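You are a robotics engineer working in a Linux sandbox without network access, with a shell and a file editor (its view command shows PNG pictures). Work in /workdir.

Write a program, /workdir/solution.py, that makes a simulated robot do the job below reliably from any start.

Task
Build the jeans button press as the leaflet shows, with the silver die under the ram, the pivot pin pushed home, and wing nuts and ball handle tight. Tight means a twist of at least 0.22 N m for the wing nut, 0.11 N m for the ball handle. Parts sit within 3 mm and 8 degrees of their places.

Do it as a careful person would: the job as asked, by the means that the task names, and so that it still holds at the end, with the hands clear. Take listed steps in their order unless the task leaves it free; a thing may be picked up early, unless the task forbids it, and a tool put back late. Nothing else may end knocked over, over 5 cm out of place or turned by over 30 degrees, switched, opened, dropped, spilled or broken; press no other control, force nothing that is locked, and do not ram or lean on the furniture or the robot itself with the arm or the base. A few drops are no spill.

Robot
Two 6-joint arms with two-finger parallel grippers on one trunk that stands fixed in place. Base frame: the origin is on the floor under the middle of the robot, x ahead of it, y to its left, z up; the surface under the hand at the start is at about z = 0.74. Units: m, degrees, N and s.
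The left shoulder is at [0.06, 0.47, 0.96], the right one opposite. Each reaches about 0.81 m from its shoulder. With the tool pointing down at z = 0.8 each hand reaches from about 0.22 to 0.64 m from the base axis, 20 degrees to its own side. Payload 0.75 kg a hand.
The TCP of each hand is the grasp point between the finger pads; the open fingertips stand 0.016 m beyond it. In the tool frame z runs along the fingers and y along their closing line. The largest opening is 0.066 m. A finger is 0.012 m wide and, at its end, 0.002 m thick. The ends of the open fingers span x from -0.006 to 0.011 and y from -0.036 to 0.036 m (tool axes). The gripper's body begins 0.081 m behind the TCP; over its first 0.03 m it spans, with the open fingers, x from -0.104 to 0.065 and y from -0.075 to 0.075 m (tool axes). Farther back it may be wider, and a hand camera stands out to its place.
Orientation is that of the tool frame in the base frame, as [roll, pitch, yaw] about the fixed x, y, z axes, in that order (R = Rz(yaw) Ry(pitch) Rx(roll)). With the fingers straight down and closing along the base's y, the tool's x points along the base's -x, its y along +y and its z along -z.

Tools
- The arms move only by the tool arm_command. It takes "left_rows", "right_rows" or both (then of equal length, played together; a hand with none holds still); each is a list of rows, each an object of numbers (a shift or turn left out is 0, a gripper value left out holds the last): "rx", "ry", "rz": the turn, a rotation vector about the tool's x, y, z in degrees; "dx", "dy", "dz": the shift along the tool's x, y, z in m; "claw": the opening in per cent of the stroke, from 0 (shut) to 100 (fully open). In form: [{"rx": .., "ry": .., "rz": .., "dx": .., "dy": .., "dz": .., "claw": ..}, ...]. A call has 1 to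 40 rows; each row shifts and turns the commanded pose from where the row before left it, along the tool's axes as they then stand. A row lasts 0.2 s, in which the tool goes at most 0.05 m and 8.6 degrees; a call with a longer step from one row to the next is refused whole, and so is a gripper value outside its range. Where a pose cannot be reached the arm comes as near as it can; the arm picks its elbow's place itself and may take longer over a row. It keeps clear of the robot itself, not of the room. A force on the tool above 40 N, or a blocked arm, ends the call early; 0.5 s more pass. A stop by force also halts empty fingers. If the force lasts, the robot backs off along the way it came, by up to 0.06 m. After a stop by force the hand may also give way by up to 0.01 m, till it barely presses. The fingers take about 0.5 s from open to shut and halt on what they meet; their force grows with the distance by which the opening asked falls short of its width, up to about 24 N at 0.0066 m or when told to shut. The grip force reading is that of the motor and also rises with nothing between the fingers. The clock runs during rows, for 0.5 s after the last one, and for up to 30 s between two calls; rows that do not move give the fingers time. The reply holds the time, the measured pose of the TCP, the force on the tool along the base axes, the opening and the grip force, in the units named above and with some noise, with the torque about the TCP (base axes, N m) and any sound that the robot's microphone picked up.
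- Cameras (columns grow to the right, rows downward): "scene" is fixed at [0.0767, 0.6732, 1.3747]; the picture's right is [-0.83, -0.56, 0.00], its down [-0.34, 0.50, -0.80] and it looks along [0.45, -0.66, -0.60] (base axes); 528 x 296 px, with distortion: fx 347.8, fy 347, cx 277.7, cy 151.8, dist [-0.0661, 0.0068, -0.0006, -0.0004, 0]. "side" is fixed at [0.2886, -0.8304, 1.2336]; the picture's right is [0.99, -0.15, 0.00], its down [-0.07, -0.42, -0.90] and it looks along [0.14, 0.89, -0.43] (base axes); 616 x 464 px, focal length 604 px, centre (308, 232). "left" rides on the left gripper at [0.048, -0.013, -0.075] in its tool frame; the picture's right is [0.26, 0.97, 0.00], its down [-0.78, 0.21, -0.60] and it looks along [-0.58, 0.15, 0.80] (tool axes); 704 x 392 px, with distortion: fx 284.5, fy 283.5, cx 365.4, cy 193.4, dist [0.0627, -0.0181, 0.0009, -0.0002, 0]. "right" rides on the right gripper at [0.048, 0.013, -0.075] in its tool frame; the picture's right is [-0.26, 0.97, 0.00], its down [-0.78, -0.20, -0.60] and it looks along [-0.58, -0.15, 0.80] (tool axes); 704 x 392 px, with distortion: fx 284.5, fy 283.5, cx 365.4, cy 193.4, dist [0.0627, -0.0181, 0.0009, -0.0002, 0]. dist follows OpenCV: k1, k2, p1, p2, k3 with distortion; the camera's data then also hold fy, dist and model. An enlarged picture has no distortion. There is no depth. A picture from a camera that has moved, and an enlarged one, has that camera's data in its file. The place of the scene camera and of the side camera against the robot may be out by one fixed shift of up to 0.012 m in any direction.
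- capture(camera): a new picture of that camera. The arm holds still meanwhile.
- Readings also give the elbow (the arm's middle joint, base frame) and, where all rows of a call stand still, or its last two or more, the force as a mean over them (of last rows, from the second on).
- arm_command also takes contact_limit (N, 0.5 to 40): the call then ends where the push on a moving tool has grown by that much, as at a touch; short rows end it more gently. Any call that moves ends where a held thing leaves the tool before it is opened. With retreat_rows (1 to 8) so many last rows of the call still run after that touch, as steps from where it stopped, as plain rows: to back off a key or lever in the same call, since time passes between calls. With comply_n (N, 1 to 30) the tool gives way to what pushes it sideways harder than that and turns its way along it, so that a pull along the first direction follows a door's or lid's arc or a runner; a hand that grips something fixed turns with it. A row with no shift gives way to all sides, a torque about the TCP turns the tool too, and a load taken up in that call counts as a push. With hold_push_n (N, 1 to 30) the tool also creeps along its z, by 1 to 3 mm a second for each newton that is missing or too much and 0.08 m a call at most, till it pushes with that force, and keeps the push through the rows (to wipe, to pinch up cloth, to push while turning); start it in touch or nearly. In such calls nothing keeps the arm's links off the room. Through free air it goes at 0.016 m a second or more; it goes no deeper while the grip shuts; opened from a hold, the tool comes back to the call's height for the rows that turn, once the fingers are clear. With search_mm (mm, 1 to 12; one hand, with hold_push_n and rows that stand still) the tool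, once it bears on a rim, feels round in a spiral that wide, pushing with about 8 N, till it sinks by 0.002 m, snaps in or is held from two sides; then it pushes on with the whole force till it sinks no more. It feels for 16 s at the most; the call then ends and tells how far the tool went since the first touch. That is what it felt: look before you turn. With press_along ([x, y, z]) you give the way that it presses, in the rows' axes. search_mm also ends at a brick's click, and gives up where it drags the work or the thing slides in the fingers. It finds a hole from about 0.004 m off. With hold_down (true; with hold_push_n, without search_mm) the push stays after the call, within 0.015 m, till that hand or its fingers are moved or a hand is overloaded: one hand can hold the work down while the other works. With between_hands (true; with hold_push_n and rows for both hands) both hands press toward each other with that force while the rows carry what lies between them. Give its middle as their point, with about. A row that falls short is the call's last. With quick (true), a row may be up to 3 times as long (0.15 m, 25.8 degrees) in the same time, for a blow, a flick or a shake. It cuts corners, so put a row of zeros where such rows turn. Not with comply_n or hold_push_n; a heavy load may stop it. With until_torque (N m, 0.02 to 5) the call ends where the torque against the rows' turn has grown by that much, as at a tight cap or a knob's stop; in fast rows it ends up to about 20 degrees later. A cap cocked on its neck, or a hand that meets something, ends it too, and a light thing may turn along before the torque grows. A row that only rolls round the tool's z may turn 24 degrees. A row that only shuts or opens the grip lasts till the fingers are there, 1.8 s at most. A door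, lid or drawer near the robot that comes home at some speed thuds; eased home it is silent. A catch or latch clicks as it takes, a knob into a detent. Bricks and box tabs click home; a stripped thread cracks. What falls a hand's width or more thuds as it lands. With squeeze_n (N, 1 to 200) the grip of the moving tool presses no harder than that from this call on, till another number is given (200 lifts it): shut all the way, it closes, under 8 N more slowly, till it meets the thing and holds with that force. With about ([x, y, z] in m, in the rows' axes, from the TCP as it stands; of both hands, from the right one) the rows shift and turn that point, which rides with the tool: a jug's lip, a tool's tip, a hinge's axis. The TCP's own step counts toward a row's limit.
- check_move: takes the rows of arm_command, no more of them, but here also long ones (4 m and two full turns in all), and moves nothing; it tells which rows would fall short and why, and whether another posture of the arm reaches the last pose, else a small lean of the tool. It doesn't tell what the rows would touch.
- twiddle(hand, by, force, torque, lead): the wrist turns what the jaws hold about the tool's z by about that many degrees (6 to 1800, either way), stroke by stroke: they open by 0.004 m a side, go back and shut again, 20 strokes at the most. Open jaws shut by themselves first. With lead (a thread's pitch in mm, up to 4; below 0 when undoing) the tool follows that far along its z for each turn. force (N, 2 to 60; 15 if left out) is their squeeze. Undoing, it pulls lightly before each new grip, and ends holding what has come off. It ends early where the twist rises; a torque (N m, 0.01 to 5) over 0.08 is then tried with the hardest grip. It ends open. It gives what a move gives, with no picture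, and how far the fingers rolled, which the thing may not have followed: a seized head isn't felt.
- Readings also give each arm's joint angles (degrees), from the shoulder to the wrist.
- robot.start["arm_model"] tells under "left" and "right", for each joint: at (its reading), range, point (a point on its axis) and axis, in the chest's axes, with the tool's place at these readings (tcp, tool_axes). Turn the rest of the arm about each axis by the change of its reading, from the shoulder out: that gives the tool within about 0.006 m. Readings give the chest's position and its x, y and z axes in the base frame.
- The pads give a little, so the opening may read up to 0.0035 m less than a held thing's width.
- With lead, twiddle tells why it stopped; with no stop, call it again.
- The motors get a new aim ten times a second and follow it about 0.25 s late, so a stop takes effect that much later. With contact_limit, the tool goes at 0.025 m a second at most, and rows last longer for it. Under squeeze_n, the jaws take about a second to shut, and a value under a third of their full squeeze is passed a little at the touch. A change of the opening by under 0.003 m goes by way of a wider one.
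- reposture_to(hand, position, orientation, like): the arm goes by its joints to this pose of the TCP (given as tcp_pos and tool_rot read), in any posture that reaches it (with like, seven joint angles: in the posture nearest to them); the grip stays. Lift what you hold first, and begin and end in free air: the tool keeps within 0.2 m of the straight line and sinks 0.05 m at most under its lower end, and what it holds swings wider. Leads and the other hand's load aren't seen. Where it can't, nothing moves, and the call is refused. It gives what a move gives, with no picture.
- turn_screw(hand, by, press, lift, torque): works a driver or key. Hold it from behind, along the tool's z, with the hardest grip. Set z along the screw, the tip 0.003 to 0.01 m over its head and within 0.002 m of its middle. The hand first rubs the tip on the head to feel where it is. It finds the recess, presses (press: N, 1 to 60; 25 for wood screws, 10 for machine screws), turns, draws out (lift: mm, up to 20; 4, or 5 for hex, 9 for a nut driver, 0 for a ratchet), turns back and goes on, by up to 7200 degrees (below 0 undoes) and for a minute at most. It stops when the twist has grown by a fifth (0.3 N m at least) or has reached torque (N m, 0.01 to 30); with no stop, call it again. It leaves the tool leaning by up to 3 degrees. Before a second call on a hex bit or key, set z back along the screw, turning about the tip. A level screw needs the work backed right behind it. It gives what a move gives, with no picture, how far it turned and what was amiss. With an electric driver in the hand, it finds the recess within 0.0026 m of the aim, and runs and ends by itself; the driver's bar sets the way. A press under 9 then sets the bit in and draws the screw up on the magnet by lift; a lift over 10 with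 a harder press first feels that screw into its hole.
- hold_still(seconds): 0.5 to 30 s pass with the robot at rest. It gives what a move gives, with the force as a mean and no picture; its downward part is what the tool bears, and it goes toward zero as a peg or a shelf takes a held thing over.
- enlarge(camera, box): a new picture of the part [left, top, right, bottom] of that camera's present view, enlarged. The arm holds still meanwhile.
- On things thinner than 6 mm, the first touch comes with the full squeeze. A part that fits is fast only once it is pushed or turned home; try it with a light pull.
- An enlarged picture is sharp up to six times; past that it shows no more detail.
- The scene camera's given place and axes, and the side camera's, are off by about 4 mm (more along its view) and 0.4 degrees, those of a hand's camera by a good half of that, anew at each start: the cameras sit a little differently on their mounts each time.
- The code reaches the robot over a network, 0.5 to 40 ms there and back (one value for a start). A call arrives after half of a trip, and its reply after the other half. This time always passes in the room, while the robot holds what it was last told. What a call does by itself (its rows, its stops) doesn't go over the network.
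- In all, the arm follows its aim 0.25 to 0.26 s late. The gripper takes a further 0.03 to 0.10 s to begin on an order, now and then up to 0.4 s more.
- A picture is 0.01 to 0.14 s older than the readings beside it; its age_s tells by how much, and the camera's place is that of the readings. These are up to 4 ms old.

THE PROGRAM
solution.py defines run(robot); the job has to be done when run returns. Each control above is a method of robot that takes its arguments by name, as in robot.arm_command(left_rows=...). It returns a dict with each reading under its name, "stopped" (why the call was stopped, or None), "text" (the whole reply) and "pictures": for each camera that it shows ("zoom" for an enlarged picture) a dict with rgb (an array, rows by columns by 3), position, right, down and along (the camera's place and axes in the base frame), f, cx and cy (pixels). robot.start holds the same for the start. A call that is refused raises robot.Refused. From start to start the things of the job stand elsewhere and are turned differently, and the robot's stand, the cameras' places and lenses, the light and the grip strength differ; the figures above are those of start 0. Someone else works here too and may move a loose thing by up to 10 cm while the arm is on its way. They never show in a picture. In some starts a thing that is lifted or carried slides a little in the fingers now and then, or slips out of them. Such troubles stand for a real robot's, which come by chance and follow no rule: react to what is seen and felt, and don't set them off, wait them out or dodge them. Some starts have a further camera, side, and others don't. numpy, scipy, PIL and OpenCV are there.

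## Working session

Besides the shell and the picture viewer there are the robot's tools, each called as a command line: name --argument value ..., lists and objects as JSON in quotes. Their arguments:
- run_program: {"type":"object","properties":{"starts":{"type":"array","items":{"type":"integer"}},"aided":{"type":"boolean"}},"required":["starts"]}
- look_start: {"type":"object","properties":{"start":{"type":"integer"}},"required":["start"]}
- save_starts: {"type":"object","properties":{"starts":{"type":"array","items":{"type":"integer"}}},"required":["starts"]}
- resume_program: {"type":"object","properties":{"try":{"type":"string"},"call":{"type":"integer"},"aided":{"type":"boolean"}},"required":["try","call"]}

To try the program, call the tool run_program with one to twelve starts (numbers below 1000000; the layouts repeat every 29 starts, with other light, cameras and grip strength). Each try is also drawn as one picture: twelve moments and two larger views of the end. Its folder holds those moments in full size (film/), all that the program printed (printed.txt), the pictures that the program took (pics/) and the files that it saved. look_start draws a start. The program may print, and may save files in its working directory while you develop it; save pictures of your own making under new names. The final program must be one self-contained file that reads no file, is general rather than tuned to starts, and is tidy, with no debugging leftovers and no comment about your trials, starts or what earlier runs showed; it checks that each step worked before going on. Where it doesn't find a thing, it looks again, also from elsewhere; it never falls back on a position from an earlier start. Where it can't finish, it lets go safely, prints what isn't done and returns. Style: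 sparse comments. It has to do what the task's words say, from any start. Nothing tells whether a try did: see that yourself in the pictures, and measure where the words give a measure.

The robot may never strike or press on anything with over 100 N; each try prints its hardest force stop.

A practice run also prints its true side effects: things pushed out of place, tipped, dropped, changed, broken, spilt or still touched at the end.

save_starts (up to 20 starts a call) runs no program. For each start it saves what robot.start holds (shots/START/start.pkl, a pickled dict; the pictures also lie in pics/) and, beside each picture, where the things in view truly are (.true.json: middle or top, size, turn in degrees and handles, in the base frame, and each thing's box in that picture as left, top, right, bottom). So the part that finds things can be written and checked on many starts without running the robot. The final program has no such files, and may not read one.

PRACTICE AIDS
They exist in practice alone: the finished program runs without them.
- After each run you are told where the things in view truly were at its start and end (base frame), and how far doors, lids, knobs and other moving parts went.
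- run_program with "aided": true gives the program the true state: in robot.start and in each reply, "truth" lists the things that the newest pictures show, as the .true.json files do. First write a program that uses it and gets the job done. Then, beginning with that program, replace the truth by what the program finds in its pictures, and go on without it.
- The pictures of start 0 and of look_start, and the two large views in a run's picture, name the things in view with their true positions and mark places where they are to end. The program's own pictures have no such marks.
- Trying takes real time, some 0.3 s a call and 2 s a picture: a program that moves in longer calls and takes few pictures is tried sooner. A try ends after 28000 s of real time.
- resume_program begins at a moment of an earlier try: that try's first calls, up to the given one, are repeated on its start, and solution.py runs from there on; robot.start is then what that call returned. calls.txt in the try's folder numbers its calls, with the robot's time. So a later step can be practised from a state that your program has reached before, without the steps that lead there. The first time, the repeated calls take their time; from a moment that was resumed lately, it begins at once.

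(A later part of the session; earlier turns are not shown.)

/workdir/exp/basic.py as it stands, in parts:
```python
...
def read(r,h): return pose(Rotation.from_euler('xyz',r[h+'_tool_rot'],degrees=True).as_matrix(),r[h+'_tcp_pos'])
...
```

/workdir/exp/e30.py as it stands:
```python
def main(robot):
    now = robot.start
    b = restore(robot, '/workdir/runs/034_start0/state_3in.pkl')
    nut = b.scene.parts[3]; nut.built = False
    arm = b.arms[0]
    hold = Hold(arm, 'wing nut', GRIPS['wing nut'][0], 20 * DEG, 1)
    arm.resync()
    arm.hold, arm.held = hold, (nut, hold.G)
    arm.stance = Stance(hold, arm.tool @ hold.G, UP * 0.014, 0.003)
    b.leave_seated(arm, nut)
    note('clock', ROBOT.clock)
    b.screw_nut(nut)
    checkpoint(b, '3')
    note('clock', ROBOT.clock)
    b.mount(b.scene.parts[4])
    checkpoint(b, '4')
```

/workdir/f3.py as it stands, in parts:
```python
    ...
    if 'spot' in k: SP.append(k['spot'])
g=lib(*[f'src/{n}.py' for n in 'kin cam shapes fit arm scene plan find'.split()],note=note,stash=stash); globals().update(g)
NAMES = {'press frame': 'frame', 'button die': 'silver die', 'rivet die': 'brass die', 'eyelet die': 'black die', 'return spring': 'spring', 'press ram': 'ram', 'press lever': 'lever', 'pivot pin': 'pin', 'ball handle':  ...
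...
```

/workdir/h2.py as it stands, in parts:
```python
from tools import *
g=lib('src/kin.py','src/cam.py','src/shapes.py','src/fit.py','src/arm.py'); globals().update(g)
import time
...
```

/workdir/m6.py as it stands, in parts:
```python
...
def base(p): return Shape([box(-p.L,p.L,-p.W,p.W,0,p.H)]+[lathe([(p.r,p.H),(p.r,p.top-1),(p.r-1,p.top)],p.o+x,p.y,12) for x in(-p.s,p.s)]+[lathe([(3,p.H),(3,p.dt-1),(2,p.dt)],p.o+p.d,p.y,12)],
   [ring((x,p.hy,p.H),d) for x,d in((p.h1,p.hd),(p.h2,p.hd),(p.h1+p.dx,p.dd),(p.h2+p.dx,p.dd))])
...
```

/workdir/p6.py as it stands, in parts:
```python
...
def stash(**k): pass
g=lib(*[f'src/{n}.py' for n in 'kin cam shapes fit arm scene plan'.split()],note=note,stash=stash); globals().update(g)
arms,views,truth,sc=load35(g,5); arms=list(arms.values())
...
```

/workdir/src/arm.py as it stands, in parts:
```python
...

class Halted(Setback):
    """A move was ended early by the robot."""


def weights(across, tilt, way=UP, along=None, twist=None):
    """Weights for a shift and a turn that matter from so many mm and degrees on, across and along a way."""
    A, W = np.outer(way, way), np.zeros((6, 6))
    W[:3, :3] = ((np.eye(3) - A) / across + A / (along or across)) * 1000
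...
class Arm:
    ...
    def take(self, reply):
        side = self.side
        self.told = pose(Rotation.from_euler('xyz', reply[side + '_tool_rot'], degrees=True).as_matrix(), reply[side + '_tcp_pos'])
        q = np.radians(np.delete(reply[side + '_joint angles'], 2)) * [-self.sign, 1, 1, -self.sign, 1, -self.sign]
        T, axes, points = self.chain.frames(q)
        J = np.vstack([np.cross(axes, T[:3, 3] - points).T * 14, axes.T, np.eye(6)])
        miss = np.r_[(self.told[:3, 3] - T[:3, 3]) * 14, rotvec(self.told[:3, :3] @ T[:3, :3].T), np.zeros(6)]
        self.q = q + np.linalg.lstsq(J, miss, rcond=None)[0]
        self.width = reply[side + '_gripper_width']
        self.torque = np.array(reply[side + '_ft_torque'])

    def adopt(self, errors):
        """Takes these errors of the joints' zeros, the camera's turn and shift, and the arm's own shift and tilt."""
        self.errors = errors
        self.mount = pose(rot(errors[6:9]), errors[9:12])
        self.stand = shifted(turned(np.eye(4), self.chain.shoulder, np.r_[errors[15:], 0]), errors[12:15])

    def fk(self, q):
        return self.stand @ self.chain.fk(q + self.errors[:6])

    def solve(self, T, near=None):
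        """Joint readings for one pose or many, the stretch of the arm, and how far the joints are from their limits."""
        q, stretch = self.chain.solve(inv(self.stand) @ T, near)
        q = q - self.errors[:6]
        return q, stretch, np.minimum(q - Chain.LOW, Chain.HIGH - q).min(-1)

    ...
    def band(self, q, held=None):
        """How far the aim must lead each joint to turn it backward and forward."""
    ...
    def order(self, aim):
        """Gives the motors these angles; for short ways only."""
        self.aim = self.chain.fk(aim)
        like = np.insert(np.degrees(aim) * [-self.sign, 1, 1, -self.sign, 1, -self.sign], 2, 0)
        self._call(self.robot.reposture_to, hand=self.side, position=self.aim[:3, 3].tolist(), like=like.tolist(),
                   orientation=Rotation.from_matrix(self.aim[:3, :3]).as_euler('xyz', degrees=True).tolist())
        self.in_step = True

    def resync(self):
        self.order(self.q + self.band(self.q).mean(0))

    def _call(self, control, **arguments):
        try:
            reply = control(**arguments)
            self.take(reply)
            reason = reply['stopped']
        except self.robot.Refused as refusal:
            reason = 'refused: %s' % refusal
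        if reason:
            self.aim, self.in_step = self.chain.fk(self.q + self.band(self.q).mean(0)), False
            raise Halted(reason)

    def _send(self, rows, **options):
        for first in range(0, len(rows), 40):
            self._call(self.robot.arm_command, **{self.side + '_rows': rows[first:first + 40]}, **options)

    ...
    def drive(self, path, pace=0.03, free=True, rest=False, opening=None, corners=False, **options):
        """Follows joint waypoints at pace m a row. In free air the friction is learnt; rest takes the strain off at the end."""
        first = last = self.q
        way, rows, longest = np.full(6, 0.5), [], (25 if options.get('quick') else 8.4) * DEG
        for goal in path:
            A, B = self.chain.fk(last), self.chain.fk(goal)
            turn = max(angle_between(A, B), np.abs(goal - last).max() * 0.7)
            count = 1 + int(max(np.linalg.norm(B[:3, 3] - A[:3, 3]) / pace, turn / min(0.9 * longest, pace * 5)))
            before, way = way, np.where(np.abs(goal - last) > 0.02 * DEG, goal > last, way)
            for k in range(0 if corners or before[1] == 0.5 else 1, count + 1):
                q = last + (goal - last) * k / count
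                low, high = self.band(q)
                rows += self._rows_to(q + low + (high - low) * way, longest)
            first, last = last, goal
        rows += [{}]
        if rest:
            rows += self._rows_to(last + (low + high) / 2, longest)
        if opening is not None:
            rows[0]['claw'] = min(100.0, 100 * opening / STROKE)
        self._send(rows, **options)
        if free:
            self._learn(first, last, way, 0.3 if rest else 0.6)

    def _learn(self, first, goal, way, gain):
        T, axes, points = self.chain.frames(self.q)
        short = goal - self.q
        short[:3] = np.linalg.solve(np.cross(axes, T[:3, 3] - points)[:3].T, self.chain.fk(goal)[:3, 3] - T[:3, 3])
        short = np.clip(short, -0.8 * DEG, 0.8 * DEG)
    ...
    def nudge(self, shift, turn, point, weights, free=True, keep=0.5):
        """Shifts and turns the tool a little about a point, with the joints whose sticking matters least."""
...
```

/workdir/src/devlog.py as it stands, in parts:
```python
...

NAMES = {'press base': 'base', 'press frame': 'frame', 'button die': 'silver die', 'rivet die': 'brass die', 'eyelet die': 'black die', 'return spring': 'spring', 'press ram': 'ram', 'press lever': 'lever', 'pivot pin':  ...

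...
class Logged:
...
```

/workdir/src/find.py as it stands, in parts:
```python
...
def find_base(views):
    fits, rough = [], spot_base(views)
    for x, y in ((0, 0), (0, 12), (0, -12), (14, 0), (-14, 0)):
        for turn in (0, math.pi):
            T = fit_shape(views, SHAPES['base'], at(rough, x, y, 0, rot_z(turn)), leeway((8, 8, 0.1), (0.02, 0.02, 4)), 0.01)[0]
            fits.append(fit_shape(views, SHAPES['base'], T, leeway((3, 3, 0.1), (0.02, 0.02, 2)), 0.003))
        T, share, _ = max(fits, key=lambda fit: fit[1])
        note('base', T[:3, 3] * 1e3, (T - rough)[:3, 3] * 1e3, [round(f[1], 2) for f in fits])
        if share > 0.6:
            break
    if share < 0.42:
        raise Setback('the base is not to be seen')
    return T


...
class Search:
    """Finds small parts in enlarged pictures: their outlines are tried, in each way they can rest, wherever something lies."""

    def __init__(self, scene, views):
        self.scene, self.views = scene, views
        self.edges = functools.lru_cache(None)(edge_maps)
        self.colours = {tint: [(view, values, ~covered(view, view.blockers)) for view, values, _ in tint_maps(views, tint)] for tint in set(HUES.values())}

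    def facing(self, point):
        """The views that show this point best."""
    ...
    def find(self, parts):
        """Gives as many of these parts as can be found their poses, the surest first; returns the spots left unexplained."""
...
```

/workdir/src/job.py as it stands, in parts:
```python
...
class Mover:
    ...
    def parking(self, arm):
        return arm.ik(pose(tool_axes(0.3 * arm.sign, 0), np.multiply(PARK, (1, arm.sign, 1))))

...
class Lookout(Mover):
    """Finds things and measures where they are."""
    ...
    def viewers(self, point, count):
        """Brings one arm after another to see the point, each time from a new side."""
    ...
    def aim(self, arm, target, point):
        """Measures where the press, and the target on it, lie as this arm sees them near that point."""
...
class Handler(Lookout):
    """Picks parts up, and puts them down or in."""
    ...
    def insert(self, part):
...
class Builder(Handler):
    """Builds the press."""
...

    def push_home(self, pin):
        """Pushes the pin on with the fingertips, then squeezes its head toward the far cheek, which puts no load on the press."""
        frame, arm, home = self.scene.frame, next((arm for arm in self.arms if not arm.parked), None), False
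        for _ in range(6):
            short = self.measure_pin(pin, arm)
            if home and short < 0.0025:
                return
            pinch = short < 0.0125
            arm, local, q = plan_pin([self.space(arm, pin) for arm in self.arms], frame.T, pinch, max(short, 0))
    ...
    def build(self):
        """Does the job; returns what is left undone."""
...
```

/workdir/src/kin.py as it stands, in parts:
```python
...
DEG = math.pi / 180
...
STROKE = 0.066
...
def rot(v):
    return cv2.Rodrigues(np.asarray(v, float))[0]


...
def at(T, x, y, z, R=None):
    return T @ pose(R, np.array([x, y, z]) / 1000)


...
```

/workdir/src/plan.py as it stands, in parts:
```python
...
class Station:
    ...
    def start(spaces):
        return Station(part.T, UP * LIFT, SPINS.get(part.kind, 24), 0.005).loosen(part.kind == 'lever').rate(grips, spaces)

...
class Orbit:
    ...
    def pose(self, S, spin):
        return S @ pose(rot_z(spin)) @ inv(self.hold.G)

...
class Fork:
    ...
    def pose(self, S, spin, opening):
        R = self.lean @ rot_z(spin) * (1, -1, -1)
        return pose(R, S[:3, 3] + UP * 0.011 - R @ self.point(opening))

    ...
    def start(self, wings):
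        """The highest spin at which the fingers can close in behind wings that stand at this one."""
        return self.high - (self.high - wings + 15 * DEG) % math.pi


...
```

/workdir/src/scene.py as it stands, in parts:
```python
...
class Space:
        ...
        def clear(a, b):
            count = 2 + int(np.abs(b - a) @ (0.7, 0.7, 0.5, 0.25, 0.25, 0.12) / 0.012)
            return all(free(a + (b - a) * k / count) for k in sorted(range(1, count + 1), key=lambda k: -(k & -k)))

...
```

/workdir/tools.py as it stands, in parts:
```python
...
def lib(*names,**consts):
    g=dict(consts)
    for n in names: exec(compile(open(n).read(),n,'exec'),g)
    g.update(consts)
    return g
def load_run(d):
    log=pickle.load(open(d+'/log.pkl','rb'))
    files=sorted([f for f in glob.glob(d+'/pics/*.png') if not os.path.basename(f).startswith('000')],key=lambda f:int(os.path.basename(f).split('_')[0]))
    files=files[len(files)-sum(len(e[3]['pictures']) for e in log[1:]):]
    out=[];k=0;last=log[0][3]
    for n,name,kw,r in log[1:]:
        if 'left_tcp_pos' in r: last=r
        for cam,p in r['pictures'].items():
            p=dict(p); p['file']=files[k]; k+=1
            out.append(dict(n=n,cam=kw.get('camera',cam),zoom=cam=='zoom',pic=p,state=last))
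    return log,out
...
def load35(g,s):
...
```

```bash
cd /workdir; python - <<'E'
import re
s=open('src/arm.py').read()
s=s.replace('''class Halted(Setback):
    """A move was ended early by the robot."""
''','''class Halted(Setback):
    """A move was ended early by the robot."""


class Parted(Halted):
    """A move was ended because the fingers came away from something that they only touched."""
''')
s=s.replace('''            raise Halted(reason)
''','''            raise (Parted if 'left the tool' in reason and not self.held else Halted)(reason)
''')
s=s.replace('''        self._call(self.robot.reposture_to, hand=self.side, position=self.aim[:3, 3].tolist(), like=like.tolist(),
                   orientation=Rotation.from_matrix(self.aim[:3, :3]).as_euler('xyz', degrees=True).tolist())
        self.in_step = True
''','''        try:
            self._call(self.robot.reposture_to, hand=self.side, position=self.aim[:3, 3].tolist(), like=like.tolist(),
                       orientation=Rotation.from_matrix(self.aim[:3, :3]).as_euler('xyz', degrees=True).tolist())
        except Parted:
            self.order(aim)
        self.in_step = True
''')
s=s.replace('''        self._send(rows, **options)
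        if free:
''','''        try:
            self._send(rows, **options)
        except Parted:
            self.resync()
            nearest = int(np.argmin(np.abs(np.array(path) - self.q).max(1)))
            return self.drive(path[nearest:], pace, False, rest, opening, corners, **options)
        if free:
''')
open('src/arm.py','w').write(s)
E
cat > mkstates.py <<'E'
# survey states for the 035 starts
from tools import *
np.set_printoptions(precision=1,suppress=True,legacy='1.25')
NOTES=[]
def note(*a): NOTES.append(a)
def stash(**k): pass
g=lib(*[f'src/{n}.py' for n in 'kin cam shapes fit arm scene plan find'.split()],note=note,stash=stash); globals().update(g)
NAMES = {'press frame': 'frame', 'button die': 'silver die', 'rivet die': 'brass die', 'eyelet die': 'black die', 'return spring': 'spring', 'press ram': 'ram', 'press lever': 'lever', 'pivot pin': 'pin', 'ball handle': 'ball', 'washer': 'washer', 'wing nut': 'wing nut'}
import time
for s in map(int,sys.argv[1:]):
    arms,views,truth,sc=load35(g,s); t=time.time(); NOTES.clear()
    spots=Search(sc,[v for v in views if not v.dist.any()]).find([p for p in sc.parts if p.T is None])
    print('START',s,round(time.time()-t,1),'spots',len(spots),'doubt',[p.kind for p in sc.parts if p.doubtful],'missing',[p.kind for p in sc.parts if p.T is None])
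    for t_ in truth:
        k=NAMES.get(t_['name'])
        if not k: continue
        ps=[p for p in sc.parts if p.kind==k and p.T is not None]
        p=min(ps,key=lambda p:np.linalg.norm(p.centre-t_['centre']),default=None)
        d=p and (p.centre-t_['centre'])*1e3; tilt=p and np.degrees(np.arccos(np.clip(p.T[2,2],-1,1)))
        if p is None or np.linalg.norm(d)>2.5 or (k!='pin' and abs(tilt-t_['tilt'])>4): print('  BAD',k,d,p and round(tilt),t_['tilt'],p and p.doubtful)
    for one, other in (sc.parts[1:3], sc.parts[3:5]):
        if one.T is None or other.T is not None and (one.centre - other.centre) @ sc.base.T[:3, 0] > 0: one.T, other.T = other.T, one.T
    S=dict(n=0,arms=[{k:v for k,v in a.__dict__.items() if k not in ('robot','chain','held','hold','stance')} for a in arms.values()],held=[None,None],
           parts=[dict(T=p.T) for p in [sc.board,sc.holders,sc.base]+sc.parts],start=arms['left'].robot.start,known={})
    pickle.dump(S,open(f'tmp/survey_{s}.pkl','wb'))
E
(python mkstates.py 5 6 7 8 9 10 > tmp/ms1.txt 2>&1 &) ; python mkstates.py 11 13 14 15 17 18 > tmp/ms2.txt 2>&1; sleep 5; cat tmp/ms1.txt tmp/ms2.txt
```

```text
START 5 41.1 spots 0 doubt [] missing []
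Traceback (most recent call last):
  File "/workdir/mkstates.py", line 12, in <module>
    spots=Search(sc,[v for v in views if not v.dist.any()]).find([p for p in sc.parts if p.T is None])
  File "src/find.py", line 264, in find
    note('found', kind, part.centre * 1e3, round(float(T[2, 2]), 2), score, 'rival', rival, 'DOUBT' * part.doubtful)
                                                                                            ~~~~~~~~^~~~~~~~~~~~~~~
TypeError: can't multiply sequence by non-int of type 'numpy.bool'
START 11 47.0 spots 0 doubt [] missing []
START 13 31.5 spots 0 doubt [] missing []
Traceback (most recent call last):
  File "/workdir/mkstates.py", line 12, in <module>
    spots=Search(sc,[v for v in views if not v.dist.any()]).find([p for p in sc.parts if p.T is None])
  File "src/find.py", line 264, in find
    note('found', kind, part.centre * 1e3, round(float(T[2, 2]), 2), score, 'rival', rival, 'DOUBT' * part.doubtful)
                                                                                            ~~~~~~~~^~~~~~~~~~~~~~~
TypeError: can't multiply sequence by non-int of type 'numpy.bool'
```

```bash
cd /workdir; sed -i "s/'DOUBT' \* part.doubtful/'DOUBT' * bool(part.doubtful)/" src/find.py
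export OMP_NUM_THREADS=1 OPENBLAS_NUM_THREADS=1
(python mkstates.py 6 7 8 9 10 > tmp/ms1.txt 2>&1 &) ; (python mkstates.py 14 15 17 18 > tmp/ms2.txt 2>&1 &)
cat > mock.py <<'E'
"""flow + planning check without physics or pictures: python mock.py starts"""
from tools import *
import time, traceback
np.set_printoptions(precision=1,suppress=True,legacy='1.25')
g={}
for n in 'kin cam shapes fit arm scene plan find job devlog'.split(): exec(compile(open(f'src/{n}.py').read(),f'src/{n}.py','exec'),g)
globals().update({k:v for k,v in g.items() if not k.startswith('__')})
FAIL=eval(os.environ.get('FAIL','{}'))   # name -> set of call counts that fail
COUNT={}
def failing(name):
    COUNT[name]=COUNT.get(name,0)+1
    return COUNT[name] in FAIL.get(name,()) or RATE and RNG.random()<RATE.get(name,0)
RATE=eval(os.environ.get('RATE','{}')); RNG=np.random.default_rng(int(os.environ.get('SEED',0)))
class Refused(Exception): pass
class Mock:
    Refused=Refused
    def __init__(s,start): s.start=start; s.clock=0; s.expect=0; s.torque=0; s.pics=0; s.short=0.02
    def bind(s,b):
        s.b=b; s.st={a.side:dict(a=a,q=a.q.copy(),cmd=a.aim.copy(),w=a.width) for a in b.arms}
    def goto(s,st,T):
        a=st['a']; aim=a.chain.solve(T,st['q'])[0]; low,high=a.band(st['q'])-a.learnt
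        st['q']=np.clip(st['q'],aim-high,aim-low); st['cmd']=T
    def reply(s,stopped=None):
        r=dict(stopped=stopped,text='',pictures={},clock=s.clock)
        for side,st in s.st.items():
            a=st['a']; T=a.chain.fk(st['q'])
            r[side+'_tcp_pos']=T[:3,3]; r[side+'_tool_rot']=Rotation.from_matrix(T[:3,:3]).as_euler('xyz',degrees=True)
            r[side+'_joint angles']=np.insert(np.degrees(st['q'])*[-a.sign,1,1,-a.sign,1,-a.sign],2,0)
            r[side+'_gripper_width']=st['w']; r[side+'_ft_torque']=-T[:3,2]*s.torque
        return r
    def arm_command(s,left_rows=None,right_rows=None,**kw):
        st=s.st['left' if left_rows else 'right']; rows=left_rows or right_rows
        assert 1<=len(rows)<=40
        for r in rows:
            d=[r.get(k,0) for k in ('dx','dy','dz')]; v=np.radians([r.get(k,0) for k in ('rx','ry','rz')]); m=3 if kw.get('quick') else 1
            assert np.linalg.norm(d)<=0.05*m and np.linalg.norm(v)<=8.6*DEG*m,(r,kw)
            s.goto(st,st['cmd']@pose(rot(v),d))
            if 'claw' in r:
                assert 0<=r['claw']<=100
                st['w']=r['claw']/100*STROKE
                if r['claw']==0: st['w']=s.expect
                if abs(st['w']-0.039)<1e-6: st['w']=0.0464; s.short=0
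        s.clock+=0.2*len(rows)+0.5
        if len(rows)>1 and failing('halt'): return s.reply('force')
        if len(rows)>1 and st['a'].held and failing('slip'): st['w']=s.expect=0; return s.reply('the held thing left the tool')
        return s.reply()
    def reposture_to(s,hand,position,orientation,like):
        s.goto(s.st[hand],pose(Rotation.from_euler('xyz',orientation,degrees=True).as_matrix(),position)); s.clock+=0.7
        return s.reply()
    def capture(s,camera,box=None):
        st=s.st[camera]; a=st['a']; T=nudge(a.chain.fk(st['q'])@a.lens,a.bias); p=dict(s.start['pictures'][camera]); s.pics+=1
        p.update(position=T[:3,3],right=T[:3,0],down=T[:3,1],along=T[:3,2])
        return dict(text='',pictures={camera:p,'zoom':p})
    enlarge=capture
def fake_fit(views,shape,T,*a,**k):
    return T,0.8,200
g['fit_shape']=fake_fit
def fake_pin(view,P,blockers):
    T=at(P,0,0,M.short*1000); M.short=min(M.short,0.004); return T,0.8
g['fit_pin']=fake_pin
def hook(cls,name,before):
    f=getattr(cls,name)
    def h(self,*a,**k): before(self,*a,**k); return f(self,*a,**k)
    setattr(cls,name,h)
hook(Handler,'pick',lambda b,part,stance: setattr(M,'expect',0 if failing('miss') else stance.hold.width))
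hook(Builder,'grip',lambda b,orbit: (setattr(M,'expect',0.032),setattr(M,'torque',0.35*(b.scene.parts[12].turns>6.5))))
hook(Builder,'push_home',lambda b,p: setattr(M,'expect',0))
hook(Fork,'start',lambda f,w: setattr(M,'torque',0.45*(NUT.turns>5.5)))
hook(Builder,'screw_nut',lambda b,nut: globals().__setitem__('NUT',nut))
hook(Builder,'mount',lambda b,p: (setattr(M,'torque',0),g['note']('=====',p.kind,'clock',M.clock,'pics',M.pics,'cpu',time.process_time())))
Handler.threaded=lambda b,arm,part: not failing('thread')
g['checkpoint']=lambda *a: None
def seek(b,views=()):
    for p in b.scene.parts:
        if p.doubtful:
            for arm in b.viewers(p.centre,2): pass
            p.doubtful=False; p.T=HOME[p] if p.T[2,3]>0.76 else p.T
Lookout.seek=seek; Lookout.survey=lambda b: None
for s in map(int,sys.argv[1:]):
    path=f'tmp/survey_{s}.pkl' if os.path.exists(f'tmp/survey_{s}.pkl') else f'runs/034_start{s}/state_survey.pkl'
    S=pickle.load(open(path,'rb')); M=Mock(S['start']); R=g['ROBOT']=Logged(M); g['_LOG'].clear(); t=time.time()
    b=Builder(R)
    for a,d in zip(b.arms,S['arms']):
        a.__dict__.update(d); a.adopt(np.r_[a.errors,0,0][:17]); a.q=b.parking(a); a.aim=a.chain.fk(a.q); a.parked=True; a.learnt*=0
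    for p,d in zip([b.scene.board,b.scene.holders,b.scene.base]+b.scene.parts,S['parts']): p.T=d['T']
    HOME={p:p.T for p in b.scene.parts}
    M.bind(b)
    left=b.build()
    open(f'tmp/mock_{s}.txt','w').write('\n'.join(g['_LOG']))
    print('START',s,'left',left,'calls',R.n,'pics',M.pics,'clock',round(M.clock),'cpu',round(time.time()-t))
    for l in g['_LOG']:
        if 'SETBACK' in l or 'staging' in l or ' fork ' in l or ' orbit ' in l: print('  ',l[:1200])
E
sleep 200; cat tmp/ms1.txt tmp/ms2.txt
```

```text
START 6 32.9 spots 4 doubt ['ball'] missing ['silver die']
  BAD silver die None None 90 None
START 7 39.6 spots 0 doubt ['spring', 'ball'] missing []
  BAD spring [ 2.2  2.4 -0.8] 0 0 True
  BAD ball [ 1.5 -2.9 -2.3] 69 180 True
START 8 38.1 spots 0 doubt ['ball'] missing []
START 9 39.7 spots 0 doubt ['silver die'] missing []
START 10 36.3 spots 4 doubt ['spring'] missing ['wing nut']
  BAD spring [  45.6 -496.9   -3.7] 90 0 True
  BAD wing nut [-174.2  369.4    0.2] 0 0 False
START 14 42.8 spots 0 doubt ['spring', 'ram'] missing []
START 15 39.7 spots 0 doubt ['wing nut', 'ram'] missing []
START 17 37.4 spots 0 doubt ['brass die'] missing []
  BAD frame [-0.5  3.6 -0.1] 3 5 False
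START 18 33.5 spots 0 doubt ['brass die'] missing []
  BAD brass die [ 9.   0.6 -0.2] 180 0 True
```

```bash
cd /workdir; export OMP_NUM_THREADS=1 OPENBLAS_NUM_THREADS=1; timeout 500 python mock.py 0; cat tmp/ms1.txt tmp/ms2.txt
```

```text
setback: the wing nut does not get tight
setback: the wing nut does not get tight
setback: the wing nut does not get tight
setback: the wing nut does not get tight
setback: the wing nut does not get tight
setback: the wing nut does not get tight
setback: the wing nut does not get tight
START 0 left ['wing nut', 'wing nut', 'silver die', 'brass die', 'black die', 'spring', 'ram', 'lever', 'pin', 'ball', 'the last check'] calls 1579 pics 442 clock 2768 cpu 42
   [0] === staging wing nut
   [146]   fork left 18 105 -130 1.37
   [308] SETBACK the wing nut does not get tight 
   [311]   fork left 21 135 -140 1.76
   [520] SETBACK the wing nut does not get tight 
   [523]   fork left 21 75 -50 2
   [732] SETBACK the wing nut does not get tight 
   [735]   fork left 27 150 -110 2.58
   [943] SETBACK the wing nut does not get tight 
   [946]   fork left 27 120 -130 2.58
   [1154] SETBACK the wing nut does not get tight 
   [1157]   fork left 27 90 -120 2.59
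   [1366] SETBACK the wing nut does not get tight 
   [1369]   fork left 18 105 -130 3.37
   [1578] SETBACK the wing nut does not get tight 
START 6 32.9 spots 4 doubt ['ball'] missing ['silver die']
  BAD silver die None None 90 None
START 7 39.6 spots 0 doubt ['spring', 'ball'] missing []
  BAD spring [ 2.2  2.4 -0.8] 0 0 True
  BAD ball [ 1.5 -2.9 -2.3] 69 180 True
START 8 38.1 spots 0 doubt ['ball'] missing []
START 9 39.7 spots 0 doubt ['silver die'] missing []
START 10 36.3 spots 4 doubt ['spring'] missing ['wing nut']
  BAD spring [  45.6 -496.9   -3.7] 90 0 True
  BAD wing nut [-174.2  369.4    0.2] 0 0 False
START 14 42.8 spots 0 doubt ['spring', 'ram'] missing []
START 15 39.7 spots 0 doubt ['wing nut', 'ram'] missing []
START 17 37.4 spots 0 doubt ['brass die'] missing []
  BAD frame [-0.5  3.6 -0.1] 3 5 False
START 18 33.5 spots 0 doubt ['brass die'] missing []
  BAD brass die [ 9.   0.6 -0.2] 180 0 True
```

```bash
cd /workdir; grep -n -A75 "fork left 18 105 -130 1.37" tmp/mock_0.txt | grep -v "aim\|back" | cut -c1-200 | tail -32
```

```text
89-[176]   stroke 3 far from 13 by 217 twist 0.00 width 21 21 miss [ 0.3 -0.3  0.4]
91-[181]   stroke 4 far from 13 by 217 twist 0.00 width 21 21 miss [ 0.3 -0.3  0.4]
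94-[186]   fit wing nut [0. 0. 0.] [0. 0. 0.] 0.8 200 1
95-[186]   watch: off [0.  0.  3.2]
97-[189]   stroke 5 far from 13 by 217 twist 0.00 width 21 21 miss [ 0.3 -0.3  0.4]
99-[194]   stroke 6 far from 13 by 217 twist 0.00 width 21 21 miss [ 0.3 -0.3  0.4]
101-[199]   stroke 7 far from 13 by 217 twist 0.00 width 21 21 miss [ 0.3 -0.3  0.4]
103-[205]   stroke 8  from 13 by 217 twist 0.00 width 21 21 miss [ 0.3 -0.3  0.4]
106-[210]   fit wing nut [0. 0. 0.] [0. 0. 0.] 0.8 200 1
107-[210]   watch: off [0.  0.  1.2]
109-[214]   stroke 9  from 13 by 217 twist 0.00 width 21 21 miss [ 0.3 -0.3  0.4]
111-[220]   stroke 10  from 13 by 217 twist 0.00 width 21 21 miss [ 0.3 -0.3  0.4]
113-[226]   stroke 11  from 13 by 217 twist 0.00 width 21 21 miss [ 0.3 -0.3  0.4]
115-[232]   stroke 12  from 13 by 217 twist 0.43 width 21 21 miss [ 0.3 -0.3  0.4]
116-[232]   twists  width 21 miss [ 0.3 -0.3  0.4]
119-[238]   fit wing nut [0. 0. 0.] [0. 0. 0.] 0.8 200 1
120-[238]   watch: off [0. 0. 0.]
122-[242]   stroke 13  from 13 by 217 twist 0.43 width 21 21 miss [ 0.3 -0.3  0.4]
123-[242]   twists  width 21 miss [ 0.3 -0.3  0.4]
126-[248]   fit wing nut [0. 0. 0.] [0. 0. 0.] 0.8 200 1
127-[248]   watch: off [0. 0. 0.]
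129-[252]   stroke 14  from 13 by 217 twist 0.43 width 21 21 miss [ 0.3 -0.3  0.4]
130-[252]   twists  width 21 miss [ 0.3 -0.3  0.4]
133-[258]   fit wing nut [0. 0. 0.] [0. 0. 0.] 0.8 200 1
134-[258]   watch: off [0. 0. 0.]
136-[262]   stroke 15  from 13 by 217 twist 0.43 width 21 21 miss [ 0.3 -0.3  0.4]
137-[262]   twists  width 21 miss [ 0.3 -0.3  0.4]
140-[268]   fit wing nut [0. 0. 0.] [0. 0. 0.] 0.8 200 1
141-[268]   watch: off [0. 0. 0.]
143-[272]   stroke 16  from 13 by 217 twist 0.43 width 21 21 miss [ 0.3 -0.3  0.4]
144-[272]   twists  width 21 miss [ 0.3 -0.3  0.4]
147-[278]   fit wing nut [0. 0. 0.] [0. 0. 0.] 0.8 200 1
```

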